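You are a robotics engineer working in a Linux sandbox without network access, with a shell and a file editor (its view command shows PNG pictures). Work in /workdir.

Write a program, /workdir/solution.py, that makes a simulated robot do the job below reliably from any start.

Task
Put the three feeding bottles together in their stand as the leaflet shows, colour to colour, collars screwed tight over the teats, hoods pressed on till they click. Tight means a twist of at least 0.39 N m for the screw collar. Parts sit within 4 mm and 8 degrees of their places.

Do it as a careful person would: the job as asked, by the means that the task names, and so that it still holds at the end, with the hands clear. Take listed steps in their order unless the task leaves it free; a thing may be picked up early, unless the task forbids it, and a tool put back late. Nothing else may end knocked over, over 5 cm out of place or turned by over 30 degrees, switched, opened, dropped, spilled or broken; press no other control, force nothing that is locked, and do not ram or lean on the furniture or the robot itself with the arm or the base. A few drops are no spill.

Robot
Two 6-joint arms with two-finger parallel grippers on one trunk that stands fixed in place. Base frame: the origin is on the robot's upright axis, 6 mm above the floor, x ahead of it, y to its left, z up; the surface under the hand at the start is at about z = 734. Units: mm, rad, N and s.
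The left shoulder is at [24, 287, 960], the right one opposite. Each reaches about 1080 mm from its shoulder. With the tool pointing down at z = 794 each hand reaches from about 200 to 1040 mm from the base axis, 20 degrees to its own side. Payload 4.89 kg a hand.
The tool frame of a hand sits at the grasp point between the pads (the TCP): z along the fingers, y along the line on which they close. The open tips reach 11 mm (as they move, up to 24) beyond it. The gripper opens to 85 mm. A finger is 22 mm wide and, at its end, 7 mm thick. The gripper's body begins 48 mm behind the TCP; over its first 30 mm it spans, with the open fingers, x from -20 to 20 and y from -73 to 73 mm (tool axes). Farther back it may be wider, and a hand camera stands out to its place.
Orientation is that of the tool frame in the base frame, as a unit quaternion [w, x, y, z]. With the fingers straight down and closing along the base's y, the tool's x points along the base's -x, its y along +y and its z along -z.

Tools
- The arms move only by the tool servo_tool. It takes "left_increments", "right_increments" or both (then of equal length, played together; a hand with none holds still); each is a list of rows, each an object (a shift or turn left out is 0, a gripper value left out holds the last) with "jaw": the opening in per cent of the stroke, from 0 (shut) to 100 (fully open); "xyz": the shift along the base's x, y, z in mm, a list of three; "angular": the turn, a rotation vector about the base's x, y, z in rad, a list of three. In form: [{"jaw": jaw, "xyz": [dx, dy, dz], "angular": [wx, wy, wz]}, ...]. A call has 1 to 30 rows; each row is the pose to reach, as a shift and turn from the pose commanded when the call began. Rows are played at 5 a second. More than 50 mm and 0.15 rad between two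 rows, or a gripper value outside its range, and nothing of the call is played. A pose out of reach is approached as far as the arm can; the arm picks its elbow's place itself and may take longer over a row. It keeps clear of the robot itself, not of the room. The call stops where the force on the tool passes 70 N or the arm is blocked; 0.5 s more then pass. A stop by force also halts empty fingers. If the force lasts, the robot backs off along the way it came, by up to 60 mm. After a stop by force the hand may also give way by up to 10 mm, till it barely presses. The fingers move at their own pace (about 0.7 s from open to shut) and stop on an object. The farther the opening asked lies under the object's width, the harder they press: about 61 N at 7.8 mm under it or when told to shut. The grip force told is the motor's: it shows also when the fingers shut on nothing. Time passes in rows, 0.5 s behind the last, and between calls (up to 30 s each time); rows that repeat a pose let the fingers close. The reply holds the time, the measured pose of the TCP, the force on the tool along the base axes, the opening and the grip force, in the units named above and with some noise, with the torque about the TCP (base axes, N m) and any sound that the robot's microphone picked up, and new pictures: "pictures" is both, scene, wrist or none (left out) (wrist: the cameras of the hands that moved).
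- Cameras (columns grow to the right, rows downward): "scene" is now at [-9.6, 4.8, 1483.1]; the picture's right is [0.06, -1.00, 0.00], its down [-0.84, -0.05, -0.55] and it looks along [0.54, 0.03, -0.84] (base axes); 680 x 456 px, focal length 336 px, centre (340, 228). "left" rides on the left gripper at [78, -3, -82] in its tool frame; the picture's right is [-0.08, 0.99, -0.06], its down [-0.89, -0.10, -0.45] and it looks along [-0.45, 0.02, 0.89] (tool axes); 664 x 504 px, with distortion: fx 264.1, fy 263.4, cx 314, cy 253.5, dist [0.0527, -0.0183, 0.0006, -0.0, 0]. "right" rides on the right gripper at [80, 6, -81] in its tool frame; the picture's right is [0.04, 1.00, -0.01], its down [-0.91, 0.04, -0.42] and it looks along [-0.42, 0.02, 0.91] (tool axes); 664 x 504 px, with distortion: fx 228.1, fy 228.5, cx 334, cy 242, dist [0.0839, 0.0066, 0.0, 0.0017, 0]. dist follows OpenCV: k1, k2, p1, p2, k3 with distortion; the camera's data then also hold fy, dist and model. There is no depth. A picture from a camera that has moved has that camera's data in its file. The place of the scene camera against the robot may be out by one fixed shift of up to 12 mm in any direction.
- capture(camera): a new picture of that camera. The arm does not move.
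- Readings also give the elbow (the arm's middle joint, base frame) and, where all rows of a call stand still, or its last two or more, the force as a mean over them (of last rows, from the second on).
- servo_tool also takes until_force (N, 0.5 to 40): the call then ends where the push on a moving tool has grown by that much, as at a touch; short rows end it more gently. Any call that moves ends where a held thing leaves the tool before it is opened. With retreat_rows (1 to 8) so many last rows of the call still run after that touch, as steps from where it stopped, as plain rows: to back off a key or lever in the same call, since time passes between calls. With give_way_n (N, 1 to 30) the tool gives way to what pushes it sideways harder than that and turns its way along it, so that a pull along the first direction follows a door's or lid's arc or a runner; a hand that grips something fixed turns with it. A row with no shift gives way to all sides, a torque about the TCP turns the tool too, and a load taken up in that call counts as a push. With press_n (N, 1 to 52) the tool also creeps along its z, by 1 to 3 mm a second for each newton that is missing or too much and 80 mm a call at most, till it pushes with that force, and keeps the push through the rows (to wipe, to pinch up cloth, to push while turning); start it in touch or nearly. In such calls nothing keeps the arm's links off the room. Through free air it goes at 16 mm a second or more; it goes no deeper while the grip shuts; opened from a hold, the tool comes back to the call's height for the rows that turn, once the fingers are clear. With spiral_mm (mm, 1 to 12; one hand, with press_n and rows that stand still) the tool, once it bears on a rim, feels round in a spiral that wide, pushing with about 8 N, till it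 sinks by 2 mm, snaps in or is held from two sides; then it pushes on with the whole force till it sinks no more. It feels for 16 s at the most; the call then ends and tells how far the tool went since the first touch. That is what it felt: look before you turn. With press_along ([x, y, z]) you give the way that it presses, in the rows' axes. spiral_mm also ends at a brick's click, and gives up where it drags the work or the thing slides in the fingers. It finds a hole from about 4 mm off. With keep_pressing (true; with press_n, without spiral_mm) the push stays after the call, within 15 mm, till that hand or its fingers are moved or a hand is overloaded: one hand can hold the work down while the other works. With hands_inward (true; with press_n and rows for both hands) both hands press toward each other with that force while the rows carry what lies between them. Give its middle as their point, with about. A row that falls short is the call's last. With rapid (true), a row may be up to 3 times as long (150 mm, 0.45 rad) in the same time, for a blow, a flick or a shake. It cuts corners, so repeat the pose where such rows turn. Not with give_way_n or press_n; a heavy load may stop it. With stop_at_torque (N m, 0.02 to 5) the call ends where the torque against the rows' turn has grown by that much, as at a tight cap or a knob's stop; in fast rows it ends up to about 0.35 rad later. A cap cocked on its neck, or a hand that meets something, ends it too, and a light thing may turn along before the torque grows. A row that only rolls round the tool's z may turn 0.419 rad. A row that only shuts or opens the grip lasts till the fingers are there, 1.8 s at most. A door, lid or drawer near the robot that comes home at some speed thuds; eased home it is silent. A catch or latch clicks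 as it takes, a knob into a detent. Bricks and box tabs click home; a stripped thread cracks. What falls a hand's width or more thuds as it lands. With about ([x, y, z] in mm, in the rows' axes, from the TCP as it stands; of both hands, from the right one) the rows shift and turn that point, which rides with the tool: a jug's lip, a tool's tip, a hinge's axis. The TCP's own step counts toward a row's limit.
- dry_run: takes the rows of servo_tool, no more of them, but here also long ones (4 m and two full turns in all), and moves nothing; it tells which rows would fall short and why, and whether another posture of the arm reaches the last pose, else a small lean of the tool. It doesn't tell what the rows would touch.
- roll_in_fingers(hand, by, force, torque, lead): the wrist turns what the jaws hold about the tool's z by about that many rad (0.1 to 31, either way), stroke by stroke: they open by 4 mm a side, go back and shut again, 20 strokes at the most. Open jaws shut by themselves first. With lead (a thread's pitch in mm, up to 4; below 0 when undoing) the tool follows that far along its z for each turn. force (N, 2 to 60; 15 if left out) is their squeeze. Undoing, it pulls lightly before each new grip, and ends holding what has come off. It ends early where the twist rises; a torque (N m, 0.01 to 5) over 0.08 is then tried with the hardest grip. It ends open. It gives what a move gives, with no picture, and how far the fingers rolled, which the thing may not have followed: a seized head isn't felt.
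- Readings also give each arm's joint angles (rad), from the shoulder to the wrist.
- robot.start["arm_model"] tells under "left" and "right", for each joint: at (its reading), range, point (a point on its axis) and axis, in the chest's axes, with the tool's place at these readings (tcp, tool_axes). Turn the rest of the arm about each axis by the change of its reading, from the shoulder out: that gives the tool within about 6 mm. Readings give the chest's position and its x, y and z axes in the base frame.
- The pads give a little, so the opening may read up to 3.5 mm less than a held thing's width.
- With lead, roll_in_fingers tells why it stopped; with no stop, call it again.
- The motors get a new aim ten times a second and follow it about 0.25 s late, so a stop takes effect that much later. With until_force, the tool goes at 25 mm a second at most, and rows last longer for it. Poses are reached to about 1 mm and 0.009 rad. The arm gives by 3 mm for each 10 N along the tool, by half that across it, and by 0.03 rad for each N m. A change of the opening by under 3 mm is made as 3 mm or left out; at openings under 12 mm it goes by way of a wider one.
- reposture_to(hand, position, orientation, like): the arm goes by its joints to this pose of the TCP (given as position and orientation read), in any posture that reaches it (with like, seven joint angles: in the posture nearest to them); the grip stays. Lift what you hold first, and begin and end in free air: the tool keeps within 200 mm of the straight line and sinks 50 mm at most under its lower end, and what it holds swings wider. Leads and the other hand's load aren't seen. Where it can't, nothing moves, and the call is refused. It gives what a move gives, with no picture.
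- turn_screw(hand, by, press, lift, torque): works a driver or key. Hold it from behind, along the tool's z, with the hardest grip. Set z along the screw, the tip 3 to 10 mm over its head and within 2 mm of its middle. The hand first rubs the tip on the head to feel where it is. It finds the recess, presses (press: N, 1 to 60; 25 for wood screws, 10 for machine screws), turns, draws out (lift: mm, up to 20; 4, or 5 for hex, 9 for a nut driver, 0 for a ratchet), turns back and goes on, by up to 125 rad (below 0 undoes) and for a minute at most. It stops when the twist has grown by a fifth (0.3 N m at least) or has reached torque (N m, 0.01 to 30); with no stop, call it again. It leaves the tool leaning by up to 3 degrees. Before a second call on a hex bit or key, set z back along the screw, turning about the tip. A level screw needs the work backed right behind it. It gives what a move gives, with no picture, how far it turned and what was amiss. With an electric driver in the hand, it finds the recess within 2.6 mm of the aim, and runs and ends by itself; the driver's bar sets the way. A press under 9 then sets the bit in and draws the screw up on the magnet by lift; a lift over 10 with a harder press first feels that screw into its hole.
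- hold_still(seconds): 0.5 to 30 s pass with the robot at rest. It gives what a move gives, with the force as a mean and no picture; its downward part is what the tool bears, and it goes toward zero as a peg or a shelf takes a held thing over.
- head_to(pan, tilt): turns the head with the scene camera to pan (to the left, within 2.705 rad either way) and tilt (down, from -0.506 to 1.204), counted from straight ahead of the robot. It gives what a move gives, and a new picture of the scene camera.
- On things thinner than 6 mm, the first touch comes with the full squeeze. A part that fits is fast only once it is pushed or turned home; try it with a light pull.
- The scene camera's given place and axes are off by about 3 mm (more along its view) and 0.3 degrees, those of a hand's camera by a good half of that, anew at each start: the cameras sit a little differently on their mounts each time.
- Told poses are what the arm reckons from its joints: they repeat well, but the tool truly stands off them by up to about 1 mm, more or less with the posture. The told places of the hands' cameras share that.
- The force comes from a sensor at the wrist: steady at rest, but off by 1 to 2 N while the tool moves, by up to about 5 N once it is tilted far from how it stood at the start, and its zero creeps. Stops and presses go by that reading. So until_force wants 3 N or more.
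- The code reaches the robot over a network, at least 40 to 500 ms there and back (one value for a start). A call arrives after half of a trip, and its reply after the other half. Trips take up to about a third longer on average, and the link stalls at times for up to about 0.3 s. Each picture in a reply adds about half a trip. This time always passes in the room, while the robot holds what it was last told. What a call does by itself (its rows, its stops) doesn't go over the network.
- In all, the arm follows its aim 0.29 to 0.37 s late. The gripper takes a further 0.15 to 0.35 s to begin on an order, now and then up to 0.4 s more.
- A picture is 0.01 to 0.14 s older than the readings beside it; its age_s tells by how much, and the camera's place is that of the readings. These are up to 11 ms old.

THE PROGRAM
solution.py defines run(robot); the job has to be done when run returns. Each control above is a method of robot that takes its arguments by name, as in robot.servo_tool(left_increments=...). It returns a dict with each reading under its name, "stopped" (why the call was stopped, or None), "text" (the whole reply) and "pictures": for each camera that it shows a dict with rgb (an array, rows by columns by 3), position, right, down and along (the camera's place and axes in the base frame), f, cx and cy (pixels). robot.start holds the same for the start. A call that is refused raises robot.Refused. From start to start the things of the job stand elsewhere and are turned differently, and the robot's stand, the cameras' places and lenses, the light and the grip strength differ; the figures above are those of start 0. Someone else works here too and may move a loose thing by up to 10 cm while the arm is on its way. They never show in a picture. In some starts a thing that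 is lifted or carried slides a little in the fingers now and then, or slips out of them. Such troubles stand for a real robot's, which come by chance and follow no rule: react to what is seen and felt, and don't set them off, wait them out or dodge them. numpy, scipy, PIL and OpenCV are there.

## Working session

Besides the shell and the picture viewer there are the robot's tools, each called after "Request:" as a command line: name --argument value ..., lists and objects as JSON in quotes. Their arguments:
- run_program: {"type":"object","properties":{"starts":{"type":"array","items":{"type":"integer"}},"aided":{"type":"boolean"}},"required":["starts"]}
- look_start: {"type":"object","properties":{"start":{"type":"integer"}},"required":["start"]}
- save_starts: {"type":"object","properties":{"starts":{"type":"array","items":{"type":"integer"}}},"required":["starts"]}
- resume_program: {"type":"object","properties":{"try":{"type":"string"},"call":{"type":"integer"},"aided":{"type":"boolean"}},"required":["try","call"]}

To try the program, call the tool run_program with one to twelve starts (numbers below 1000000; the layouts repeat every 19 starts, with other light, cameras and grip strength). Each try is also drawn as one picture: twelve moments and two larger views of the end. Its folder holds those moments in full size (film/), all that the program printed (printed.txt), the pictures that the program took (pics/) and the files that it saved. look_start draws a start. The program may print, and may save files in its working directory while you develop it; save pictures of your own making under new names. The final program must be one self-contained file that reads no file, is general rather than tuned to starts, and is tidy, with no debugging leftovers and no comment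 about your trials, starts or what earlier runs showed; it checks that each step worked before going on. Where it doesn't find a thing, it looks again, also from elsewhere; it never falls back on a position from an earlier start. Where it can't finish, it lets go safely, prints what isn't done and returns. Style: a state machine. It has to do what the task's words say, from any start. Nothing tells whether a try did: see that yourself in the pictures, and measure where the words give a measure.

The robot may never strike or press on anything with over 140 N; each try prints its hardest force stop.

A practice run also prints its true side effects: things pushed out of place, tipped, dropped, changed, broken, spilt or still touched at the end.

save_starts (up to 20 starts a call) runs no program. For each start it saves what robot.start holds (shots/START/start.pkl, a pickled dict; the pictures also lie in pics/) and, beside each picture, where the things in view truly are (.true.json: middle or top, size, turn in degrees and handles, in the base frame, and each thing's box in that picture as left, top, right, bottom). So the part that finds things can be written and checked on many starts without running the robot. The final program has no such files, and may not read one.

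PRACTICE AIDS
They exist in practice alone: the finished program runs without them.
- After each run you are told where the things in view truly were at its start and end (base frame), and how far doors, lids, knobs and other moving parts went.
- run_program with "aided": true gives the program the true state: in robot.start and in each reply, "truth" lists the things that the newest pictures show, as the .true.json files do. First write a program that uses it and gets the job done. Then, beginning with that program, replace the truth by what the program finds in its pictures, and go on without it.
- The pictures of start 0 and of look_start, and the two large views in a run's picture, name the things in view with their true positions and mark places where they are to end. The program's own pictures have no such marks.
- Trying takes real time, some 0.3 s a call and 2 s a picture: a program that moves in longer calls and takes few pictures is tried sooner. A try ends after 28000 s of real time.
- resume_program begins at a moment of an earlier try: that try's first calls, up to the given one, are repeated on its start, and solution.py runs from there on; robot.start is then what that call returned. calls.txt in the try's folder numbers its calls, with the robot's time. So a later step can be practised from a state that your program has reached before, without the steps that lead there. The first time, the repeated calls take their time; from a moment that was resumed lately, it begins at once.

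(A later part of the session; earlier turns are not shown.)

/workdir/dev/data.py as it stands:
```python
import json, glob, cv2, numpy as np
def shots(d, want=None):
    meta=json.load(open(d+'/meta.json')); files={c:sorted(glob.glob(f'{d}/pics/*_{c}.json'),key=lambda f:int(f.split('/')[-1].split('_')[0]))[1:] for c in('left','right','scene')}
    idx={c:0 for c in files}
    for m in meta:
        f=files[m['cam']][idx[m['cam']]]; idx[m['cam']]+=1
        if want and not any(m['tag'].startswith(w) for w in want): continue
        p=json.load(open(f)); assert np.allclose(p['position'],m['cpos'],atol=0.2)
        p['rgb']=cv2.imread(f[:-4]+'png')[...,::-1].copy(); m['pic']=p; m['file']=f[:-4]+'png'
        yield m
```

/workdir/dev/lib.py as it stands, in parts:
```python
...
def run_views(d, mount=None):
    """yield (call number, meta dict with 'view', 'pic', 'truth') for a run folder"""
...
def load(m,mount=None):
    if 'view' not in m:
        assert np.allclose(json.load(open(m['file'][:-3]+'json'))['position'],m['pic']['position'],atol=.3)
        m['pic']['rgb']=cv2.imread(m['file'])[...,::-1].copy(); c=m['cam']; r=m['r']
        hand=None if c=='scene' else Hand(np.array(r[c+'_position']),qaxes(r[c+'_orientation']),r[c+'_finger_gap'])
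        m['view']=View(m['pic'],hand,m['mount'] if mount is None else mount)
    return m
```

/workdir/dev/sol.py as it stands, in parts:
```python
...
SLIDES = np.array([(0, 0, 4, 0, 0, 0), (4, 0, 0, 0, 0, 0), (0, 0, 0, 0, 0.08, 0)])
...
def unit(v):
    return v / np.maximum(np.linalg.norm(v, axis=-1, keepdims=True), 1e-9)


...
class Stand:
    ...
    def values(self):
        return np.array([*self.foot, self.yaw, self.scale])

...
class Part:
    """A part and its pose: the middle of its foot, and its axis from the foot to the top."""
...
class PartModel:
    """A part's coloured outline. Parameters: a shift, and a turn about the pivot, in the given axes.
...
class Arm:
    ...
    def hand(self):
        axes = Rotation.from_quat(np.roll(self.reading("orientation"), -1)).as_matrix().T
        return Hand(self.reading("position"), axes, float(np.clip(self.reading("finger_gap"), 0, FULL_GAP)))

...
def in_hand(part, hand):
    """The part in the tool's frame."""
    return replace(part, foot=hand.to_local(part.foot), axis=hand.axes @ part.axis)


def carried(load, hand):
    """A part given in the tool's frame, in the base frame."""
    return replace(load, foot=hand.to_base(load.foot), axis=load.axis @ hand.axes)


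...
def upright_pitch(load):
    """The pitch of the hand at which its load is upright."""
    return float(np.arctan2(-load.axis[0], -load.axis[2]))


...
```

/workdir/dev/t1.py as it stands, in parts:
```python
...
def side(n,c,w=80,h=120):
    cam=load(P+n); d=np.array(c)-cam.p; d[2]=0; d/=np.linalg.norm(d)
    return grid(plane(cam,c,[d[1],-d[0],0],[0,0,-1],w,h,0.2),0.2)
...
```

View /workdir/pics/v1.png

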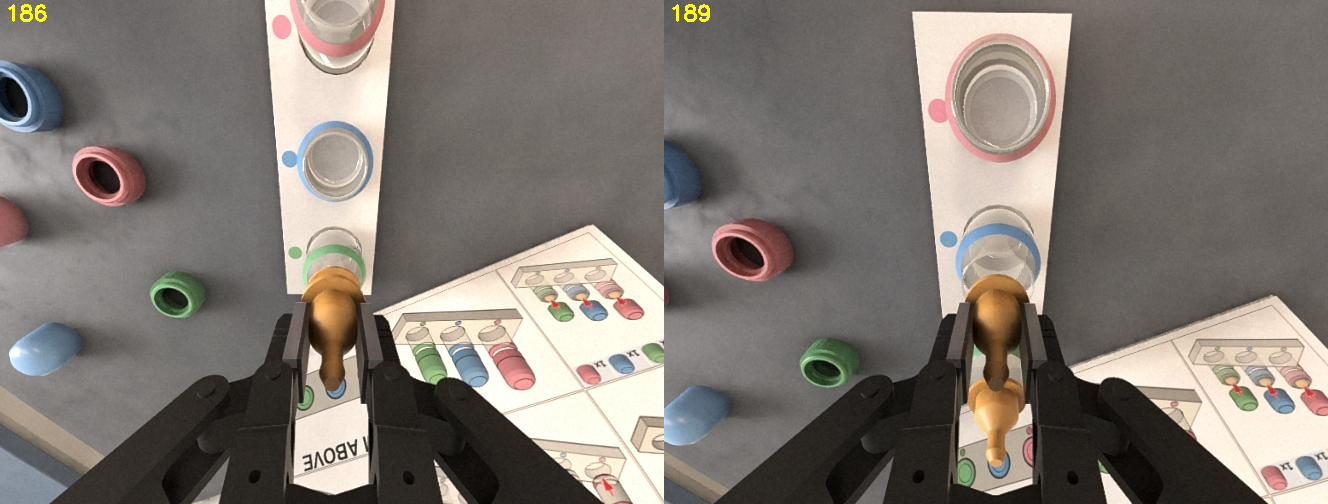

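```bash
cd /workdir && cat dev/lib.py; grep -h inhand runs/0{24,25,30}_*/log.txt | wc -l; python3 - <<'P'
import glob,re
rows=[]
for d in sorted(sum((glob.glob(f'/workdir/runs/{r}_start*') for r in ('023','024','025','030')),[])):
    step=None;last=None
    for l in open(d+'/log.txt'):
        if '== SEAT' in l: step=l.split()[4]; side=l.split()[6]; k=0; acc=[0,0,0]
        m=re.search(r"inhand \(array\(\[(.*?)\]\), .pitch (.*?)., '', '(.*?)'",l)
        if m: v=[float(x) for x in m[1].split(',')]; acc=[round(a+b,1) for a,b in zip(acc,v)]; last=(l.split()[0],acc,float(m[2]),m[3]); sp=False
        if 'spiral' in l: sp=True
        if 'lowered' in l and step=='collar': print(d[-12:],side[0],last,'SP' if sp else '  ',l.split('lowered')[1].strip())
P
```

```text
import sys,pickle,json,time; sys.path.insert(0,'/workdir/dev')
from sol import *
import sol
from data import shots
np.set_printoptions(precision=2,suppress=True,linewidth=200)
KIND={'feeding bottle':'bottle','latex teat':'teat','screw collar':'collar','teat hood':'hood'}
def qaxes(q): return Rotation.from_quat([*q[1:],q[0]]).as_matrix().T
def views(starts,tags):
    cal=pickle.load(open('/workdir/keep/cal.pkl','rb'))
    for s in starts:
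        for m in shots(f'/workdir/keep/c{s}',tags):
            if m['cam']=='scene': continue
            c=cal[s,m['cam']]
            m['view']=View(m['pic'],Hand(np.array(m['p']),qaxes(m['q']),m['gap']),c[5:]); m['cal']=c; m['start']=s
            yield m
def colour_of(part,view):
    if part.kind=='teat': return 'amber'
    l=PartModel(part).outlines(np.zeros(6),view)[0]
    if len(l.points)==0: return 'pink'
    px=view.project(l.points-2*l.outwards)
    return max(COLOURS,key=lambda c:view.sample(view.tint(c),px).mean())
def true_part(t,m):
    k=KIND[t['name']]; s=m['cal'][4]; z=t['centre'][2]-SHAPES[k].height*s/2
    if abs(z-m['cal'][2])<2.5: z=m['cal'][2]
    p=Part(k,'amber',s,np.array([*t['centre'][:2],z])); p.colour=colour_of(p,m['view']); return p
def crop(m,part,extra=(),size=280):
    v=m['view']; c=v.project(part.middle); r=v.pixels_per_mm(part.middle)*np.hypot(part.radius,part.height/2)*1.35; k=size/2/r
    im=cv2.warpAffine(m['pic']['rgb'],np.array([[k,0,size/2-k*c[0]],[0,k,size/2-k*c[1]]]),(size,size),flags=cv2.INTER_CUBIC)[...,::-1].copy()
    for p,col in ((part,(0,255,255)),*[(e,(255,255,255)) for e in extra]):
        for q in v.project(PartModel(p).outlines(np.zeros(6),v)[0].points): cv2.circle(im,tuple(np.int32(16*((q-c)*k+size/2))),14,col,-1,cv2.LINE_AA,4)
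    return im
def sheet(ims,path,cols=6):
    ims=list(ims)
    while len(ims)%cols: ims.append(ims[0]*0)
    cv2.imwrite(path,np.vstack([np.hstack(ims[i:i+cols]) for i in range(0,len(ims),cols)]))
import glob,os
def run_views(d, mount=None):
    """yield (call number, meta dict with 'view', 'pic', 'truth') for a run folder"""
    st,rec=pickle.load(open(d+'/rec.pkl','rb'))
    files={c:sorted(glob.glob(f'{d}/pics/*_{c}.json'),key=lambda f:int(f.split('/')[-1].split('_')[0]))[1:] for c in('left','right','scene')}
    idx={c:0 for c in files}; out={}
    mounts={}
    if os.path.exists(d+'/job.pkl'): mounts=pickle.load(open(d+'/job.pkl','rb'))
    for n,(name,k,r) in enumerate(rec,1):
        for c,p in r['pictures'].items():
            f=files[c][idx[c]]; idx[c]+=1
            out[n]=dict(n=n,cam=c,file=f[:-4]+'png',pic=p,r=r,truth=r.get('truth'),mount=mounts.get(c,np.zeros(6)))
    return out
def load(m,mount=None):
    if 'view' not in m:
        assert np.allclose(json.load(open(m['file'][:-3]+'json'))['position'],m['pic']['position'],atol=.3)
        m['pic']['rgb']=cv2.imread(m['file'])[...,::-1].copy(); c=m['cam']; r=m['r']
        hand=None if c=='scene' else Hand(np.array(r[c+'_position']),qaxes(r[c+'_orientation']),r[c+'_finger_gap'])
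        m['view']=View(m['pic'],hand,m['mount'] if mount is None else mount)
    return m
388
/023_start23 r ('183', [0.5, 0.0, 0.0], 0.0, '0.91') SP True [ 0.  -1.  -0.8]
/023_start23 r ('202', [0.3, 0.6, 0.5], 0.5, '0.94')    True [-0.2 -0.  -0.9]
/023_start23 r ('220', [0.5, 0.2, 0.5], -0.3, '0.88') SP True [ 3.4  0.6 -1.6]
023_start249 r ('167', [0.2, 0.2, -0.4], -0.0, '0.95')    True [ 0.6  0.1 -0.4]
023_start249 r ('185', [-0.2, 0.4, -0.4], 0.2, '0.92')    True [-0.4  0.3 -0.4]
023_start249 r ('203', [0.5, 0.1, -3.5], -0.0, '0.95')    True [-0.2 -0.1 -0.2]
/023_start25 r ('167', [1.0, 0.1, -0.8], 0.3, '0.77')    True [-0.3  0.1  0.7]
/023_start25 r ('185', [0.9, 0.0, -0.5], 1.0, '0.93')    True [-0.2 -0.3  0.5]
/023_start25 r ('203', [0.6, 0.2, 0.0], 0.9, '0.91')    True [ 0.  -0.2  0.1]
023_start271 r ('166', [0.3, 0.0, -0.1], -0.1, '0.97')    True [-0.   0.1  0.6]
023_start271 r ('184', [0.2, -0.1, 0.3], 0.3, '0.96')    True [-0.2  0.4 -0.1]
023_start271 l ('204', [0.7, 0.0, 0.3], -0.3, '0.91')    True [ 0.  -0.1  0.2]
023_start391 r ('284', [0.0, 0.0, -1.0], -0.0, '0.90')    True [-0.5 -0.5 -0.5]
023_start391 r ('302', [-0.1, 0.2, -0.8], -0.3, '0.95') SP True [ 2.4  0.8 -1.1]
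023_start391 r ('322', [-0.5, 0.0, -0.9], -0.2, '0.86')    True [ 0.3 -0.1 -0.5]
024_start412 r ('214', [-0.5, -0.1, 0.3], -0.1, '0.97')    True [-0.2  0.3 -0.9]
024_start412 r ('232', [0.2, 0.0, -0.2], -0.4, '0.92')    True [-0.3  0.  -0.8]
024_start412 r ('250', [0.3, 0.3, 0.0], 0.2, '0.96') SP True [-0.7  1.  -0.9]
024_start413 r ('167', [0.7, 0.3, -0.4], 0.1, '0.95')    True [-0.2 -0.1  0.6]
024_start413 r ('185', [0.7, 0.1, -0.5], 0.4, '0.93') SP True [2.  1.4 0.7]
024_start413 r ('205', [0.2, 0.2, -0.7], 0.5, '0.87') SP False [-0.5 -0.5  6.7]
024_start413 r ('213', [-0.1, 0.0, -0.5], 0.8, '0.82')    True [-0.   0.1  0.4]
024_start414 r ('232', [0.0, 0.1, 0.1], -0.1, '0.89')    True [ 0.  -0.1 -0.7]
024_start414 r ('250', [0.6, -0.1, -3.5], 0.6, '0.81') SP True [ 1.6  1.4 -0.5]
024_start414 r ('270', [0.1, 0.1, -0.3], 0.5, '0.96') SP True [ 1.3 -0.7 -0.4]
024_start415 l ('164', [0.3, 0.3, -0.7], 0.0, '0.86')    True [ 0.5  0.  -0.2]
024_start415 l ('182', [-0.1, -0.5, -0.3], -0.1, '0.77')    True [-0.9 -0.2 -0.4]
024_start415 l ('200', [-0.2, 0.2, -0.2], 0.1, '0.72') SP True [1.5 0.9 0.1]
024_start418 r ('184', [0.7, -0.2, -0.1], 0.5, '0.83') SP True [-1.7  0.4  0.5]
024_start418 r ('204', [0.3, 0.0, 0.1], 0.2, '0.86')    True [0.3 0.2 0.3]
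024_start418 r ('222', [0.8, 0.3, -4.1], -10.7, '0.91')    True [-0.4 -0.7  0.4]
024_start421 l ('176', [-0.3, -0.1, -0.9], -0.1, '0.86')    True [-0.9  0.8 -1.1]
024_start421 r ('196', [0.2, 0.4, -0.5], -0.0, '0.86')    True [-0.3 -0.2 -1.6]
024_start421 r ('214', [0.4, 0.5, -6.0], 0.8, '0.79')    True [ 0.7  0.7 -1.6]
024_start425 l ('191', [-0.6, -0.1, -0.6], -0.3, '0.90') SP True [-1.6  0.8 -0.7]
024_start425 l ('211', [-0.8, -0.1, -0.3], -0.1, '0.84')    True [ 0.1  0.2 -1. ]
024_start425 l ('229', [0.3, -0.3, -1.0], -0.1, '0.86')    True [-0.7 -0.3 -0.2]
024_start426 r ('182', [0.3, 0.4, -0.6], 0.4, '0.92')    True [ 0.2 -0.   0.1]
024_start426 r ('200', [-0.1, 0.3, 0.1], 0.1, '0.95') SP True [-0.6  0.9 -0.4]
024_start426 r ('220', [0.7, 0.4, -0.6], 0.7, '0.92')    True [-0.1  0.3  0.6]
024_start427 l ('164', [0.7, -0.3, 0.0], -0.1, '0.91')    True [ 0.3  0.4 -0.7]
024_start427 r ('184', [0.5, -0.2, -0.3], -0.1, '0.96')    True [-0.4  0.1 -0.9]
024_start427 r ('202', [0.7, 0.4, -0.6], -0.0, '0.94')    True [ 0.3  0.2 -0.6]
025_start416 l ('165', [0.7, -0.6, 0.1], -0.2, '0.90')    True [0.1 1.  0.8]
025_start416 r ('185', [0.0, 0.3, 0.5], -0.2, '0.90')    True [0.1 0.  0.5]
025_start416 r ('203', [0.8, 0.4, -0.4], 0.5, '0.85')    True [-0.2 -0.4  1.5]
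025_start417 r ('183', [-0.1, -0.3, -0.4], -0.3, '0.81')    True [-0.5 -0.   0.9]
025_start417 r ('201', [0.3, 0.2, 0.1], -0.1, '0.87') SP True [1.7 0.7 0.3]
025_start417 r ('221', [0.4, 0.2, 0.1], -12.4, '0.85')    True [ 0.2 -0.4  0.8]
025_start419 l ('164', [-0.7, 0.2, 0.4], -0.8, '0.87')    True [-0.2 -0.5  0.5]
025_start419 r ('184', [-0.2, 0.3, -0.2], -0.2, '0.92')    True [-0.1 -0.3  1. ]
025_start419 r ('202', [0.1, 0.2, -0.6], 0.1, '0.88') SP True [1.7 0.8 1.3]
025_start504 r ('200', [0.3, 0.3, -0.3], 0.4, '0.96')    True [ 0.1  0.4 -0.9]
025_start504 r ('218', [0.0, 0.0, -0.1], 0.2, '0.98') SP True [ 2.2  0.6 -1.3]
025_start504 r ('238', [0.4, 0.3, -0.2], 0.1, '0.86')    True [ 0.8  0.2 -0.9]
025_start505 r ('193', [0.4, -0.2, -0.5], 0.2, '0.95')    True [ 0.1 -0.6 -0.6]
025_start505 r ('211', [0.0, -0.3, -0.4], -0.1, '0.91')    True [-0.2 -0.2 -0.6]
025_start505 r ('229', [0.2, -0.5, -0.3], -0.9, '0.90')    True [-0.1  0.1 -0.7]
025_start506 l ('165', [-0.1, 0.0, 0.7], -0.5, '0.91') SP True [ 0.8  2.  -0.2]
025_start506 l ('185', [-0.8, 0.0, 0.2], -0.6, '0.93')    True [ 0.  -0.3  0.3]
025_start506 r ('205', [0.5, -0.2, 0.7], 0.2, '0.85')    True [-0.7 -0.1 -0. ]
025_start507 r ('165', [0.9, 0.1, 0.1], 0.2, '0.91') SP True [ 0.9 -0.3 -1.1]
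025_start507 r ('184', [0.0, 0.4, 0.0], -0.2, '0.87')    True [ 0.3  0.2 -1.1]
025_start507 r ('202', [0.1, 0.3, 0.0], -0.2, '0.87') SP True [ 2.  1. -1.]
025_start508 r ('183', [0.0, -0.1, 0.3], -0.2, '0.96') SP True [0.8 3.3 0.3]
025_start508 r ('203', [0.5, -0.2, -0.1], -0.0, '0.95') SP True [2.5 0.3 0.3]
025_start508 r ('223', [0.6, 0.3, 0.2], -0.0, '0.91') SP True [-0.7  0.7  0.5]
025_start509 r ('184', [0.2, 0.3, -0.5], -0.2, '0.89') SP True [ 0.1  2.  -0.5]
025_start509 r ('204', [0.2, 0.4, -5.3], 1.0, '0.84') SP True [-1.1  0.5  0.1]
025_start509 r ('224', [0.4, 0.2, -2.8], 0.3, '0.99')    True [ 0.5  0.  -0.8]
025_start510 l ('164', [0.4, -0.1, -0.9], 0.0, '0.86')    True [-0.9 -0.2  0. ]
025_start510 l ('182', [-0.5, 0.0, -0.1], 0.1, '0.76')    True [ 0.1  0.2 -0.8]
025_start510 r ('231', [0.1, -0.3, -0.6], 0.1, '0.71')    True [-0.6 -0.6 -0.1]
025_start511 l ('165', [0.0, -0.1, 0.7], -0.5, '0.89')    True [-0.9  0.9  0.7]
025_start511 r ('185', [0.2, -0.3, -0.4], -0.1, '0.91')    True [-0.2  0.5  1.2]
025_start511 r ('203', [0.7, -0.1, -0.3], 0.0, '0.88') SP True [0.3 1.2 1.4]
025_start512 r ('213', [0.6, -0.1, -0.9], 0.1, '0.85') SP True [0.7 1.7 1.4]
025_start512 r ('233', [0.7, -0.1, -1.3], 0.4, '0.92') SP False [-2.5  1.2  5.8]
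025_start512 r ('241', [0.8, -0.1, -1.3], 0.9, '0.94') SP True [-1.4  1.4  1.6]
025_start512 r ('261', [0.1, -0.2, 0.1], -12.5, '0.88')    True [0.  0.1 0.4]
030_start608 r ('184', [1.3, -0.1, -1.0], 0.4, '0.83') SP True [ 0.3 -0.5  1.2]
030_start608 r ('203', [0.9, -0.3, -0.5], 0.3, '0.89')    True [ 0.2 -0.5  0.9]
030_start608 r ('221', [0.1, -0.3, 0.7], -13.2, '0.87') SP True [ 2.   1.3 -0.2]
030_start609 l ('164', [0.1, -0.3, 0.1], -0.1, '0.89')    True [-0.3 -0.3  0.7]
030_start609 r ('184', [-0.1, 0.3, 0.0], 0.2, '0.95')    True [-0.1 -0.2  1.1]
030_start609 r ('202', [-0.3, 0.1, 0.1], 0.2, '0.93') SP True [0.6 0.8 0.6]
030_start610 r ('199', [-0.3, 0.2, 0.1], -0.2, '0.92')    True [-0.1  0.2 -0.6]
030_start610 r ('217', [0.1, 0.0, -0.7], 0.3, '0.92') SP True [-2.1  0.6 -0.2]
030_start610 r ('237', [1.6, 0.2, -1.6], 0.6, '0.89') SP True [1.9 0.8 0.8]
030_start611 l ('306', [0.0, 0.5, 0.2], -0.7, '0.85')    True [-0.3 -0.3 -1.5]
030_start611 r ('326', [-0.6, -0.1, 0.4], -0.6, '0.76') SP True [ 3.2  1.9 -2. ]
030_start611 r ('346', [0.3, 0.1, 0.7], 0.6, '0.77')    True [ 0.5 -0.5 -2. ]
030_start612 r ('217', [0.8, 0.2, -0.8], 0.2, '0.87')    True [-0.6  0.  -0.2]
030_start612 r ('235', [1.1, 0.1, -1.3], 0.7, '0.90')    True [0.1 0.  0.3]
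030_start612 r ('253', [0.2, 0.2, -0.3], -0.1, '0.90')    True [-0.7 -0.5 -1. ]
030_start613 r ('184', [0.7, -0.2, -0.8], 0.1, '0.91')    True [-0.7 -0.7  0.8]
030_start613 r ('202', [0.1, -0.3, -0.3], 0.0, '0.90')    True [ 0.3 -0.4  0.1]
030_start613 l ('222', [0.5, -0.3, -3.1], 0.3, '0.97')    True [-1.5 -0.1  0.9]
030_start614 r ('167', [0.5, 0.2, -0.5], 0.2, '0.82')    True [-0.2 -0.5  0.1]
030_start614 r ('185', [-0.1, 0.5, -0.5], 0.0, '0.94')    True [-0.4 -0.2 -0.1]
030_start614 r ('203', [0.5, 0.5, -0.2], -0.3, '0.99')    True [0.2 0.2 0. ]
030_start615 l ('164', [0.2, 0.2, -0.3], -0.4, '0.95')    True [-1.   0.3 -0.9]
030_start615 l ('182', [-0.1, 0.2, -0.7], 0.3, '0.93')    True [ 0.2  0.1 -0.5]
030_start615 l ('200', [0.2, 0.3, -0.6], -0.0, '0.98') SP True [ 2.2  0.4 -0.9]
030_start616 r ('182', [0.7, 0.3, -0.8], 0.5, '0.93') SP True [0.6 0.9 0.3]
030_start616 r ('201', [0.6, 0.4, -0.9], 0.2, '0.97')    True [0.1 0.  0.6]
030_start616 r ('219', [0.7, 0.5, -1.1], 0.2, '0.94') SP True [ 0.7 -0.6  0.5]
030_start617 l ('182', [-0.3, 0.0, 0.3], -0.4, '0.95')    True [-0.   0.  -0.7]
030_start617 r ('202', [1.7, -0.1, -0.8], 1.2, '0.80') SP False [-1.6  0.4  8.8]
030_start617 r ('210', [2.4, 0.0, -1.2], 1.8, '0.81') SP False [-0.8  0.7  9.4]
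030_start617 r ('218', [2.5, 0.0, -1.2], 2.2, '0.79') SP False [-1.1  1.8  9.3]
030_start617 r ('276', [2.1, 0.0, -1.0], 1.0, '0.86') SP True [0.1 1.7 0. ]
030_start617 r ('296', [0.9, 0.0, 0.3], 0.1, '0.85')    True [ 0.1 -0.5 -1. ]
```

```bash
cd /workdir/dev && cat > t41.py <<'P'
from lib import *
import re
from multiprocessing import Pool
def cases(d):
    out=[];cur=None
    for l in open(d+'/log.txt'):
        m=re.search(r'calib \w+ \S+ \[.*?\] (\S+)',l)
        if m: scale=float(m[1])
        m=re.search(r' pose (\w+) (\w+) ',l)
        if m: col,kind=m[1],m[2]
        m=re.search(r'gripped pitch \S+ \S+ \[(.*?)\] \[(.*?)\]',l)
        if m: cur=dict(d=d,load=Part(kind,col,scale,np.array(m[1].split(),float),unit(np.array(m[2].split(),float))),ns=[],acc=np.zeros(3),z=None,slid=False)
        m=re.search(r"inhand \(array\(\[(.*?)\]\), .pitch (.*?)., '', '(.*?)'",l)
        if m and cur:
            cur['acc']=cur['acc']+np.array(m[1].split(','),float); cur['ns'].append(int(l.split()[0])); cur['pitch']=float(m[2])
            if len(cur['ns'])==1: out.append(cur)
        if 'slid True' in l and cur: cur['slid']=True
        m=re.search(r'lowered (\w+) \[(.*?)\]',l)
        if m and cur: cur['z']=cur['acc'][2]+float(m[2].split()[2]); cur['ok']=m[1]
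    return out
def work(d):
    V=run_views(d); R=[]
    for c in cases(d):
        v=load(V[c['ns'][-1]])['view']; L=c['load']; hand=v.hand; part=carried(L,hand)
        squash=min(hand.gap/(29.2*L.scale),1.0) if L.kind=='teat' else 1.0
        M=PartModel(part,hand.axes,part.foot,squash); F={}
        def fit(spread,start,reaches=(8,5,3,2,2)):
            p,s=M.fit([v],np.array(spread,float),reaches,np.array(start,float)); q=in_hand(p,hand)
            return (s,*(q.foot-L.foot),np.degrees(upright_pitch(q)-upright_pitch(L)))
        F['none']=fit((.15,1,.15,0,0,0),np.zeros(6),(3,2,2))
        for i,way in enumerate(SLIDES):
            for a in (0,-1.3,1.3,-2.6,2.6):
                F[i,a]=fit(way+(0,1,0,0,0,0),a*way)
                if L.kind in('collar','bottle'): F['all',i,a]=fit(SLIDES.sum(0)+(0,1,0,0,0,0),a*way)
        c['F']=F; R.append(c)
    return R
if __name__=='__main__':
    D=sorted(sum((glob.glob(f'/workdir/runs/{r}_start*') for r in ('023','024','025','030')),[]))
    D=[d for d in D if d[-12:] not in('024_start416','024_start417')]
    R=sum(Pool(2).map(work,D),[]); pickle.dump(R,open('t41.pkl','wb')); print(len(R))
P
time OMP_NUM_THREADS=1 python3 t41.py
cat > t42.py <<'P'
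from lib import *
R=pickle.load(open('t41.pkl','rb'))
f=lambda t:'%.2f(%4.1f %4.1f %3.0f)'%(t[0],t[1],t[3],t[4])
for kind in ('collar','teat','hood','bottle'):
    print(kind, 'none shares', np.percentile([c['F']['none'][0] for c in R if c['load'].kind==kind],[5,10,25,50,75]))
    for c in R:
        if c['load'].kind!=kind: continue
        F=c['F']; b=[max((F[i,a] for a in (0,-1.3,1.3,-2.6,2.6))) for i in range(3)]
        al=[max(v for k,v in F.items() if k[0]=='all')] if kind in('collar','bottle') else []
        if abs(c['acc'][0])>1.4 or abs(c['acc'][2])>2.5 or abs(c['pitch'])>3 or abs(c['z'] or 0)>(3 if kind!='hood' else 4.5):
            print(c['d'][-3:],c['ns'][-1],'z',c['z'] and '%.1f'%c['z'],'est %.1f %.1f %.0f'%(c['acc'][0],c['acc'][2],c['pitch']),'|','%.2f'%F['none'][0],*map(f,b+al))
P
python3 t42.py
```

```text
436
collar none shares [0.31 0.64 0.76 0.87 0.92]
249 203 z -3.7 est 0.5 -3.5 -0 | 0.25 0.89( 0.0 -2.9  -0) 0.40(-1.4  0.0  -0) 0.49(-0.0 -0.0   4) 0.95( 0.4 -3.4  -0)
414 250 z -4.0 est 0.6 -3.5 1 | 0.21 0.74( 0.0 -2.8   0) 0.49(-1.7 -0.0   0) 0.43( 0.0 -0.0   4) 0.82( 0.8 -3.6   1)
418 222 z -3.7 est 0.8 -4.1 -11 | 0.31 0.86(-0.0 -3.1  -0) 0.50(-1.3 -0.0  -0) 0.44( 0.0  0.0   5) 0.92( 0.6 -3.9   0)
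421 214 z -7.6 est 0.4 -6.0 1 | 0.19 0.77( 0.0 -5.7  -0) 0.36(-7.7 -0.0  -0) 0.26(-0.0 -0.0   7) 0.77( 0.3 -5.9   1)
417 221 z 0.9 est 0.4 0.1 -12 | 0.70 0.75(-0.0  0.6  -0) 0.84( 0.7  0.0  -0) 0.72(-0.0  0.0  -3) 0.86( 0.5 -0.0  -1)
509 204 z -5.2 est 0.2 -5.3 1 | 0.06 0.83( 0.0 -5.0   0) 0.49(-3.8  0.0   0) 0.42( 0.0 -0.0   9) 0.81( 0.4 -5.4   1)
509 224 z -3.6 est 0.4 -2.8 0 | 0.25 0.99( 0.0 -2.4  -0) 0.66(-1.9 -0.0  -0) 0.53( 0.0  0.0   4) 0.99( 0.3 -2.7   0)
512 261 z 0.5 est 0.1 0.1 -12 | 0.86 0.83( 0.0  0.4  -0) 0.86( 0.4  0.0  -0) 0.80( 0.0  0.0  -1) 0.89( 0.3 -0.1  -1)
608 221 z 0.5 est 0.1 0.7 -13 | 0.75 0.81( 0.0  1.2   0) 0.86( 0.8  0.0   0) 0.75( 0.0  0.0  -3) 0.89(-0.1  1.0  -2)
610 237 z -0.8 est 1.6 -1.6 1 | 0.75 0.75( 0.0 -0.0   0) 0.81( 0.1 -0.0   0) 0.81( 0.0 -0.0  -1) 0.92( 1.3 -1.3   0)
613 222 z -2.2 est 0.5 -3.1 0 | 0.32 0.94( 0.0 -2.5   0) 0.52(-1.6  0.0   0) 0.47( 0.0 -0.0   3) 0.96( 0.3 -2.9   0)
617 218 z 8.1 est 2.5 -1.2 2 | 0.51 0.68( 0.0  1.0   0) 0.74( 1.3  0.0   0) 0.49( 0.0  0.0  -1) 0.75( 2.4 -1.0   2)
617 276 z -1.0 est 2.1 -1.0 1 | 0.63 0.65( 0.0  0.8   0) 0.89( 1.1 -0.0   0) 0.63(-0.0 -0.0  -2) 0.92( 1.6 -0.6   0)
teat none shares [0.51 0.67 0.76 0.85 0.91]
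421 156 z -0.8 est 0.0 6.6 0 | 0.24 0.52( 0.0  6.4   0) 0.50( 2.8 -0.0   0) 0.62( 0.0 -0.0 -12)
419 145 z 0.1 est 0.0 0.4 -13 | 0.67 0.77(-0.0  0.9  -0) 0.70( 0.5 -0.0  -0) 0.89(-0.0 -0.0  -2)
609 145 z -0.4 est 0.0 0.8 -13 | 0.50 0.89( 0.0  1.8  -0) 0.84( 1.4  0.0  -0) 0.97( 0.0  0.0  -2)
611 202 z 0.1 est 0.0 12.5 0 | 0.53 0.60(-0.0 12.5   0) 0.57( 0.1 -0.0   0) 0.61( 0.0  0.0   0)
611 285 z 0.2 est 0.0 6.1 0 | 0.21 0.58( 0.0  6.4   0) 0.46( 3.2  0.0   0) 0.57( 0.0  0.0 -15)
hood none shares [0.42 0.49 0.58 0.66 0.72]
391 550 z 0.0 est 0.0 0.0 6 | 0.55 0.58(-0.0 -1.2  -0) 0.67(-0.9  0.0  -0) 0.71(-0.0  0.0   6)
426 475 z -4.6 est 0.0 -4.4 -0 | 0.34 0.77(-0.0 -3.8  -0) 0.61(-2.5 -0.0  -0) 0.43(-0.0  0.0   9)
506 432 z -0.3 est 0.0 3.4 0 | 0.37 0.75( 0.0  3.3  -0) 0.71( 2.4  0.0  -0) 0.35(-0.0  0.0 -10)
611 709 z -1.0 est 0.0 0.0 -3 | 0.47 0.53(-0.0  0.3  -0) 0.53( 0.1 -0.0  -0) 0.69(-0.0  0.0  -5)
613 481 z -5.9 est 0.0 -5.9 -0 | 0.38 0.58(-0.0 -5.8  -0) 0.38( 1.2  0.0  -0) 0.48(-0.0 -0.0  -4)
614 550 z -4.3 est 0.0 -4.3 0 | 0.34 0.69( 0.0 -4.3  -0) 0.58(-2.3 -0.0  -0) 0.54(-0.0  0.0   8)
617 675 z -0.2 est 0.0 2.6 0 | 0.52 0.61(-0.0  1.5  -0) 0.51( 1.7 -0.0  -0) 0.57(-0.0  0.0  -1)
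bottle none shares [0.62 0.82 0.91 0.96 0.99]
249 90 z 0.1 est -1.4 -0.4 11 | 0.41 0.70( 0.0 -2.8   0) 0.97(-1.2  0.0   0) 0.65( 0.0 -0.0   1) 1.00(-1.3 -0.5  -0)
506 70 z 8.3 est -3.2 7.7 -2 | 0.45 0.63( 0.0  7.7   0) 0.46(-0.2  0.0   0) 0.58( 0.0  0.0  -2) 0.91(-3.1  7.4  -2)
610 122 z 0.5 est -0.6 0.4 12 | 0.56 0.97( 0.0 -2.8   0) 0.92(-1.2  0.0   0) 0.92( 0.0  0.0   1) 1.00(-0.5 -0.5   0)
real	1m4.983s
user	1m57.699s
sys	0m1.222s
```

```bash
cd /workdir/dev && cat t40.py; cat ../src/10_hand.py; python3 - <<'P'
import json,glob,numpy as np
np.set_printoptions(precision=0,suppress=True,linewidth=200)
for s in range(19):
    T={}
    for f in glob.glob(f'/workdir/shots/{s}/pics/*.true.json'):
        for t in json.load(open(f))['things']: T[t['name'],tuple(t['centre'])]=t
    T=list(T.values()); st=[t for t in T if 'stand' in t['name']][0]; lf=[t for t in T if 'leaflet' in t['name']]
    P=[t for t in T if 'stand' not in t['name'] and 'leaflet' not in t['name']]
    C=np.array([t['centre'][:2] for t in P]); r=np.array([t['size'][0]/2 for t in P])
    D=np.linalg.norm(C[:,None]-C,axis=2)-r[:,None]-r+np.eye(len(C))*999
    sh=np.minimum(np.hypot(C[:,0]-24,C[:,1]-287),np.hypot(C[:,0]-24,C[:,1]+287))
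    print(s,len(P),st['centre'],st['yaw'],'%.2f'%(st['size'][0]/280),'x',C[:,0].min(),C[:,0].max(),'y',C[:,1].min(),C[:,1].max(),'gap %.0f'%D.min(),'sh %.0f %.0f'%(sh.min(),sh.max()),lf and lf[0]['centre'][:2])
P
```

```text
from lib import *
from t9 import bench_of
import re
_,arms=bench_of(0)
print(arms[0].linkage.base)
def cases():
    for l in open('/tmp/mc1.txt').readlines()+open('/tmp/mc2.txt').readlines():
        if 'leaf' not in l: continue
        v=[float(x) for x in re.findall(r'-?\d+\.?\d*',l)]
        b=Bench(); b.stand=Stand(np.array(v[1:4]),np.radians(v[4]),v[5]); b.leaflet=Leaflet(b.stand.foot+v[6:9],np.radians(v[9]),220)
        b.progress=dict.fromkeys(COLOURS,3); yield v,b
if __name__=='__main__':
  for v,b in cases():
    for c in COLOURS:
        th=b.things(but=b.place('collar',c))
        if b.screwing_plans(arms,c,th): continue
        collar=b.place('tighten',c); o=[]
        for holder,turner in (arms,arms[::-1]):
            m=turner.linkage.azimuth(turning_grasp(collar,0.)); ts=turner.linkage.slack(turning_grasp(collar,m)),turner.linkage.slack(turning_grasp(collar,m).shifted(70*UP))
            best=[]
            for yaw,(p,h) in product(b.stand.yaw+np.arange(0,2*np.pi,np.pi/72),HOLDS+((-80,58),(-86,66))):
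                hold=Hand.at(b.stand.well(c,h),yaw,np.radians(p),open_gap(collar)); hold=hold.shifted(-10*hold.axes[2])
                sp=holder.linkage.spheres(hold); room=b.clearance(sp[sp[:,3]>9],th)
                if room>3: best.append((round(holder.linkage.slack(hold)),round(holder.linkage.slack(hold.shifted(140*UP))),p,h,round(np.degrees(wrap(yaw-b.stand.yaw)))))
            o.append((holder.side,np.round(ts),max(best)))
        print(v[1:6],c,np.round(collar.foot[:2]),o)
# ---------------------------------------------------------------- the robot's geometry

def finger_reach(gap):
    """How far the fingertips stand beyond the TCP at this opening."""
    return np.sqrt(57.15 ** 2 - (gap / 2 - 5) ** 2) - 32.3


@dataclass(eq=False)
class Hand:
    """A pose of a gripper: the TCP, the tool's axes as rows, and the opening."""
    position: np.ndarray
    axes: np.ndarray
    gap: float

    @classmethod
    def at(cls, position, yaw, pitch=0.0, gap=FULL_GAP):
        """Fingers down, closing on the level, the camera facing along yaw. pitch swings the tips that way."""
        ahead, c, s = heading(yaw), np.cos(pitch), np.sin(pitch)
        axes = [-c * ahead - s * UP, heading(yaw + np.pi / 2), s * ahead - c * UP]
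        return cls(np.array(position, float), np.array(axes), gap)

    @property
    def yaw(self):
        return float(np.arctan2(-self.axes[1, 0], self.axes[1, 1]))

    @property
    def pitch(self):
        return float(np.arctan2(-self.axes[0, 2], -self.axes[2, 2]))

    def shifted(self, shift):
        return replace(self, position=self.position + shift)

    def turned(self, angle):
        return Hand.at(self.position, self.yaw + angle, self.pitch, self.gap)

    def to_local(self, points):
        return (points - self.position) @ self.axes.T

    def to_base(self, local):
        return self.position + local @ self.axes

    def lowest_tip(self, gap):
        """How low the fingertips come when they close to this opening."""
        return self.position[2] + finger_reach(gap) * self.axes[2, 2] - FINGER_HALF_WIDTH * abs(self.axes[0, 2])

    def spheres(self):
        """Spheres, as rows of centre and radius, that wrap the fingers, the body and the boxes on it."""
        half, tip = self.gap / 2, finger_reach(self.gap)
        finger = [(x * side, half + y, tip - back, radius) for side in (1, -1)
                  for x, y, back, radius in ((6, 3, 5, 5.5), (5, 6, 20, 8), (8, 7, 45, 10), (5, 23, 50, 10))]
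        one_half = np.array(finger + [(0, half + 10, tip - 33, 13), (0, half / 2 + 37, tip / 2 - 64, 14),
                                      (0, 57, -80, 14), (0, 22, -72, 22), (-43, 6, -93, 17), (-43, 6, -109, 17)])
        middle = [(0, 0, -66, 21), (0, 0, -112, 40), (0, 0, -148, 42), (0, 0, -190, 42), (84, 0, -98, 20)]
        local = np.vstack([one_half, one_half * [1, -1, 1, 1], middle])
        return np.column_stack([self.to_base(local[:, :3]), local[:, 3]])


class Linkage:
    """The geometry of one arm, with its elbow up and its wrist as it starts."""
    UPPER_ARM, FOREARM, OFFSET, WRIST, TOOL = 425.0, 392.0, 134.0, 100.0, 242.0
    SPAN, BEND, ROLL = (156.0, 811.0), (0.3, 2.55), 2.95

    def __init__(self, base):
        self.base = base
        self.inwards = -np.sign(base[1])
        self.rest = base + (360.0, -140.0 * self.inwards, 0.0)

    def azimuth(self, hand):
        """The direction in which the arm extends. It is also the yaw in the middle of the wrist's range."""
        x, y, _ = hand.position - self.TOOL * hand.axes[2] - self.base
        return float(np.arctan2(y, x) - self.inwards * np.arcsin(self.OFFSET / max(np.hypot(x, y), self.OFFSET)))

    def unwound_yaw(self, hand):
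        return self.azimuth(hand) + wrap(hand.yaw - self.azimuth(hand))

    def wrist(self, hand):
        """The wrist's place in the arm's plane, that plane's normal, and the wrist's middle axis."""
        aside = heading(self.azimuth(hand) + np.pi / 2)
        back = unit(np.cross(aside, hand.axes[2]))
        aside *= self.inwards
        return hand.position - self.TOOL * hand.axes[2] + self.WRIST * back - self.OFFSET * aside, aside, back

    def slack(self, hand):
        """Roughly how many mm a pose lies within the arm's reach; negative beyond it."""
        wrist, aside, back = self.wrist(hand)
        span = np.linalg.norm(wrist - self.base)
        ahead = (wrist - self.base) @ heading(self.azimuth(hand))
        roll = np.arccos(np.clip(hand.axes[0] @ back, -1, 1))
        bend = np.arccos(np.clip(hand.axes[2] @ aside, -1, 1))
        return float(min(self.SPAN[1] - span, span - self.SPAN[0], ahead - 90, self.room_to_other_arm(hand),
                         300 * min(self.ROLL - roll, bend - self.BEND[0], self.BEND[1] - bend)))

    def room_to_other_arm(self, hand):
        """How far a hand keeps from the other arm's shoulder, and from that arm's hand at rest."""
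        ends = (hand.position - np.outer([0.0, self.TOOL], hand.axes[2])) * [1, -1, 1]
        return min(min(level_distance(end, self.base) - 310, level_distance(end, self.rest) - 200) for end in ends)

    def spheres(self, hand):
        """Spheres that wrap the forearm, the wrist and the hand."""
        wrist, aside, back = self.wrist(hand)
        span, along = np.linalg.norm(wrist - self.base), unit(wrist - self.base)
        foot = (self.UPPER_ARM ** 2 - self.FOREARM ** 2 + span ** 2) / (2 * span)
        rise = np.sqrt(max(self.UPPER_ARM ** 2 - foot ** 2, 0.0))
        elbow = self.base + foot * along + rise * unit(UP - along[2] * along)
        bend = wrist + self.OFFSET * aside
        centres = np.vstack([np.linspace(elbow, wrist + 10 * aside, 9), wrist + np.outer([35, 85], aside),
                             bend + np.outer([20, -20, -60, -100], back),
                             hand.position - (self.TOOL + 22) * hand.axes[2]])
        radii = [62.0] * 8 + [74.0, 70.0] + [54.0] * 6
        return np.vstack([np.column_stack([centres, radii]), hand.spheres()])


def gap_between(spheres, others):
    apart = np.linalg.norm(spheres[:, None, :3] - others[None, :, :3], axis=-1)
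    return float((apart - spheres[:, None, 3] - others[None, :, 3]).min())


0 12 [534.0, 12.0, 748.0] 172.0 1.01 x 291.0 672.0 y -327.0 453.0 gap 19 sh 270 648 [840.0, 25.0]
1 12 [446.0, 92.0, 760.0] 77.0 1.02 x 330.0 699.0 y -342.0 454.0 gap 15 sh 316 691 [813.0, 118.0]
2 12 [762.0, -148.0, 749.0] -80.0 0.94 x 557.0 855.0 y -559.0 263.0 gap 44 sh 534 874 []
3 12 [562.0, -122.0, 758.0] -43.0 1.05 x 338.0 726.0 y -556.0 335.0 gap 33 sh 314 706 [847.0, -181.0]
4 12 [657.0, -139.0, 751.0] -109.0 0.98 x 377.0 733.0 y -521.0 331.0 gap 19 sh 353 733 [890.0, -197.0]
5 12 [628.0, 132.0, 749.0] 72.0 1.07 x 351.0 775.0 y -336.0 373.0 gap 25 sh 331 775 [935.0, -51.0]
6 12 [463.0, -178.0, 747.0] -110.0 0.97 x 339.0 721.0 y -535.0 260.0 gap 33 sh 316 707 [812.0, -135.0]
7 12 [446.0, 81.0, 758.0] -76.0 1.06 x 283.0 598.0 y -365.0 451.0 gap 26 sh 293 581 [789.0, 51.0]
8 12 [656.0, -30.0, 758.0] -84.0 0.97 x 410.0 661.0 y -534.0 319.0 gap 22 sh 386 637 [917.0, -134.0]
9 12 [628.0, 19.0, 759.0] -77.0 1.02 x 441.0 822.0 y -454.0 325.0 gap 37 sh 418 817 []
10 12 [475.0, -58.0, 749.0] -76.0 0.98 x 284.0 760.0 y -359.0 376.0 gap 18 sh 260 736 [790.0, 49.0]
11 12 [510.0, -2.0, 756.0] 1.0 0.93 x 386.0 757.0 y -439.0 363.0 gap 31 sh 365 778 [902.0, 6.0]
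12 12 [493.0, -36.0, 752.0] 77.0 0.98 x 352.0 691.0 y -393.0 372.0 gap 27 sh 330 693 [853.0, -54.0]
13 12 [563.0, 1.0, 747.0] -80.0 1.02 x 390.0 746.0 y -420.0 455.0 gap 24 sh 380 755 [905.0, 92.0]
14 12 [450.0, -76.0, 759.0] 74.0 1.00 x 359.0 706.0 y -438.0 371.0 gap 34 sh 339 699 [833.0, 26.0]
15 12 [383.0, 1.0, 747.0] 86.0 0.93 x 367.0 691.0 y -465.0 406.0 gap 34 sh 343 667 [807.0, 74.0]
16 12 [441.0, 117.0, 752.0] -178.0 0.96 x 311.0 650.0 y -253.0 472.0 gap 20 sh 311 630 [774.0, 99.0]
17 12 [472.0, -175.0, 757.0] -101.0 1.04 x 421.0 696.0 y -518.0 344.0 gap 26 sh 456 701 [889.0, -4.0]
18 12 [440.0, -61.0, 745.0] -87.0 1.05 x 314.0 648.0 y -425.0 361.0 gap 29 sh 303 650 [816.0, -4.0]
```

```bash
cd /workdir/dev && cat ../src/25_stand.py ../src/27_leaflet.py; cat t39.py; ls
```

```text
# ---------------------------------------------------------------- the stand

@dataclass
class Stand:
    """The stand's pose: the middle of its foot, which lies on the table, its turn and its scale."""
    foot: np.ndarray
    yaw: float
    scale: float

    @classmethod
    def of(cls, values):
        return cls(np.array(values[:3]), values[3], values[4])

    def values(self):
        return np.array([*self.foot, self.yaw, self.scale])

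    def axes(self):
        return np.array([heading(self.yaw), heading(self.yaw + np.pi / 2), UP])

    def to_base(self, local):
        return self.foot + self.scale * np.asarray(local) @ self.axes()

    def to_local(self, points):
        return (points - self.foot) @ self.axes().T / self.scale

    def well(self, colour, height=0.0):
        return self.to_base([WELL_X[colour], WELL_Y, height])

    def under(self, point):
        return self.distance(at_height(point, self.foot[2])) < 5

    def distance(self, points):
        """How far the points are from the stand's block."""
        local = self.to_local(points)
        beyond = np.concatenate([np.abs(local[..., :2]) - STAND_HALF, local[..., 2:] - STAND_HEIGHT], axis=-1)
        return self.scale * box_distance(beyond)


class StandModel:
    """The stand's edges, dots and empty wells. Parameters: those of Stand, then perhaps a camera's mount error."""
    HALO = 0.0

    def __init__(self, filled=()):
        self.rings = [self.ring(colour, x, DOT_Y, DOT_RADIUS, 16, 4.0) for colour, x in WELL_X.items()]
        self.rings += [self.ring("dark", x, WELL_Y, WELL_RADIUS, 37, 6.0)
                       for colour, x in WELL_X.items() if colour not in filled]

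    @staticmethod
    def ring(channel, x, y, radius, count, steepness):
        out = heading(np.arange(count) * 2 * np.pi / count)
        return Outline(channel, [x, y, STAND_HEIGHT] + radius * out, np.cross(UP, out), out, steepness)

    def outlines(self, values, view):
        stand, lines = Stand.of(values), list(self.rings)
        for k, sign in product((0, 1), (1, -1)):
            out, along = sign * np.eye(3)[k], np.eye(3)[1 - k]
            height = STAND_HEIGHT if stand.to_local(view.position) @ out < STAND_HALF[k] else 0.0
            steps = np.arange(4 - STAND_HALF[1 - k], STAND_HALF[1 - k] - 3, 6.0)[:, None]
            points = STAND_HALF[k] * out + steps * along + height * UP
            lines.append(Outline("light", points[~view.hides(stand.to_base(points))], along, out, 8.0))
        return lines

    @staticmethod
    def project(values, view, points):
        return view.project(Stand.of(values).to_base(points), values[5:] if len(values) > 5 else None)


def level_grid(middle, half, cell):
    """Points in a level rectangle: rows run along y, columns along x."""
    x, y = np.meshgrid(np.arange(-half[0], half[0] + 1, cell), np.arange(-half[1], half[1] + 1, cell))
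    return middle + np.stack([x, y, np.zeros_like(x)], axis=-1)


def usual_light(view, grid):
    """The median brightness of a view over a grid of points."""
    pixels = view.project(grid)
    return np.median(np.append(view.sample(view.light, pixels)[view.shows(pixels)], 1.0))


def stand_guesses(view, middle, half, scales=(0.92, 1.0, 1.08)):
    """Rough poses of the stand within a rectangle on the table, the likeliest first."""
    cell, border = 4.0, 176.0
    grid = level_grid(middle + STAND_HEIGHT * UP, np.add(half, border), cell)
    table = usual_light(view, level_grid(middle, half, 20.0))
    plan = np.log(np.clip(view.sample(view.light, view.project(grid), table) / table, 0.9, 3.0))
    patch = level_grid(np.zeros(3), (border, border), cell)
    guesses = []
    for scale, yaw in product(scales, np.arange(0, np.pi, np.pi / 36)):
        local = Stand(np.zeros(3), yaw, scale).to_local(patch)
        outside = (np.abs(local[..., :2]) - STAND_HALF).max(axis=-1)
        in_well = np.min([np.hypot(local[..., 0] - x, local[..., 1]) for x in WELL_X.values()], axis=0) < WELL_RADIUS
        match = correlate(plan, (outside < 0) - 0.6 * in_well, outside < 22)
        row, column = np.unravel_index(match.argmax(), match.shape)
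        foot = at_height(grid[row + len(patch) // 2, column + len(patch) // 2], middle[2])
        guesses.append((float(match.max()), Stand(foot, yaw, scale)))
    distinct = []
    for match, stand in sorted(guesses, key=lambda guess: -guess[0]):
        if match > 0.4 and all(level_distance(stand.foot, other.foot) > 120 for other in distinct):
            distinct.append(stand)
    return distinct


def match_stand(view, guess, spread, filled=()):
    """The stand's pose in a close view, tried both ways round, and the share of it that fits."""
    fits = [fit_outlines(StandModel(filled), [view], replace(guess, yaw=guess.yaw + turn).values(), spread,
                         (12, 8, 5, 3, 2)) for turn in (0.0, np.pi)]
    values, share = max(fits, key=lambda fit: fit[1])
    return Stand.of(values), share


def stands_along_sight(view, guess):
    """Poses of the stand, nearer and smaller or farther and larger, that all look alike in a view from above."""
    eye = view.position
    guesses = stand_guesses(view, guess.foot, (120, 120))
    stand, _ = match_stand(view, guesses[0] if guesses else guess, [20, 20, 0, 0.2, 0.1])
    return [Stand(eye + k * (stand.foot - eye), stand.yaw, k * stand.scale) for k in np.linspace(0.88, 1.12, 7)]


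def fit_mount(views, guess, spread):
    """Fit the stand and the error of a camera's mount. Returns the share that fits in the worst view, and both."""
    values, _ = fit_outlines(StandModel(), views, [*guess.values(), *np.zeros(6)], [*spread, *MOUNT_ERROR],
                             (14, 10, 8, 5, 3, 2, 2))
    least = min(fit_outlines(StandModel(), [view], values, 0.01 * np.eye(len(values))[0], (2,))[1] for view in views)
    return least, Stand.of(values), values[5:]
@dataclass
class Leaflet:
    """The card that leans back on the table: the middle of its front edge, the way it leans, and half its width."""
    foot: np.ndarray
    yaw: float
    half_width: float
    DEPTH, HEIGHT, LEAN = 230.0, 300.0, 0.5

    def to_local(self, points):
        return (points - self.foot) @ np.array([heading(self.yaw), heading(self.yaw + np.pi / 2), UP]).T

    def distance(self, points):
        back, aside, up = np.moveaxis(self.to_local(points), -1, 0)
        before = up * np.sin(self.LEAN) - back * np.cos(self.LEAN)
        profile = np.max([before, back - self.DEPTH, up - self.HEIGHT], axis=0)
        return box_distance(np.stack([profile, np.abs(aside) - self.half_width], axis=-1)) - 5


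def find_leaflet(view, stand):
    """The leaflet, found by its bright front edge and corners against the table, or None."""
    cell, half = 6.0, np.array([222.0, 300.0])
    grid = level_grid(stand.foot + (200, 0, 0), half + (210, 360), cell)
    patch = level_grid(np.zeros(3), half, cell)
    table = usual_light(view, level_grid(stand.foot, (250, 400), 20.0))
    plan = np.log(np.clip(view.sample(view.light, view.project(grid), table) / table, 1.0, 2.0))
    plan[stand.distance(grid) < 25] = 0.0
    best, leaflet = 0.5, None
    for half_width, yaw in product(np.arange(170, 241, 10.0), np.radians(np.arange(-36, 37, 3))):
        back, aside, _ = np.moveaxis(Leaflet(np.zeros(3), yaw, half_width).to_local(patch), -1, 0)
        beyond = np.abs(aside) - half_width
        match = correlate(plan, (back > 0) & (beyond < 0), (np.abs(back - 10) < 50) & (beyond < 50))
        if match.max() > best:
            row, column = np.unravel_index(match.argmax(), match.shape)
            foot = grid[row + patch.shape[0] // 2, column + patch.shape[1] // 2]
            best, leaflet = match.max(), Leaflet(foot, yaw, half_width)
    return leaflet


from lib import *
from t9 import bench_of
import sys
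rng=np.random.default_rng(int(sys.argv[1])); N=int(sys.argv[2])
_,arms=bench_of(0)
bad=0
for i in range(N):
    b=Bench(); sc=rng.uniform(.925,1.07); z=rng.uniform(728,748)
    b.stand=Stand(np.array([rng.uniform(375,770),rng.uniform(-185,185),z]),rng.uniform(0,2*np.pi),sc)
    while True:
        yaw=np.radians(rng.uniform(-22,24))
        b.leaflet=Leaflet(b.stand.foot+[rng.uniform(140,330),rng.uniform(-150,150),0],yaw,rng.uniform(200,240))
        c=b.stand.to_base(np.array([[x*140,y*46,0] for x in(-1,1) for y in (-1,1)]))
        if b.leaflet.to_local(c)[:,0].max()<-45: break
    b.progress=dict.fromkeys(COLOURS,3); o=[]
    for c in COLOURS:
        th=b.things(but=b.place('collar',c)); o.append(len(b.screwing_plans(arms,c,th)))
    if min(o)<2: print(i,np.round(b.stand.foot),round(np.degrees(b.stand.yaw))%180,round(sc,3),'leaf',np.round(b.leaflet.foot-b.stand.foot),round(np.degrees(b.leaflet.yaw)),o,flush=True)
    bad+=min(o)==0
print('bad',bad,'of',N)
__pycache__
audit.py
base.py
build.sh
cam.py
collect.py
data.py
ed.py
exp_lasting.py
exp_teat.py
exp_torque.py
footer.py
ih.py
inject.py
lib.py
mont.py
nips.py
replay.py
sol.py
sol015.py
t1.py
t10.py
t11.py
t12.py
t13.py
t14.py
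t15.py
t16.py
t17.py
t18.py
t19.py
t2.py
t20.py
t21.py
t22.py
t23.py
t3.py
t30.py
t31.py
t32.py
t33.py
t34.py
t35.py
t36.py
t37.py
t38.py
t39.py
t4.py
t40.py
t41.pkl
t41.py
t42.py
t5.py
t6.py
t7.py
t8.py
t9.py
tile.py
v1.py
v2.py
```

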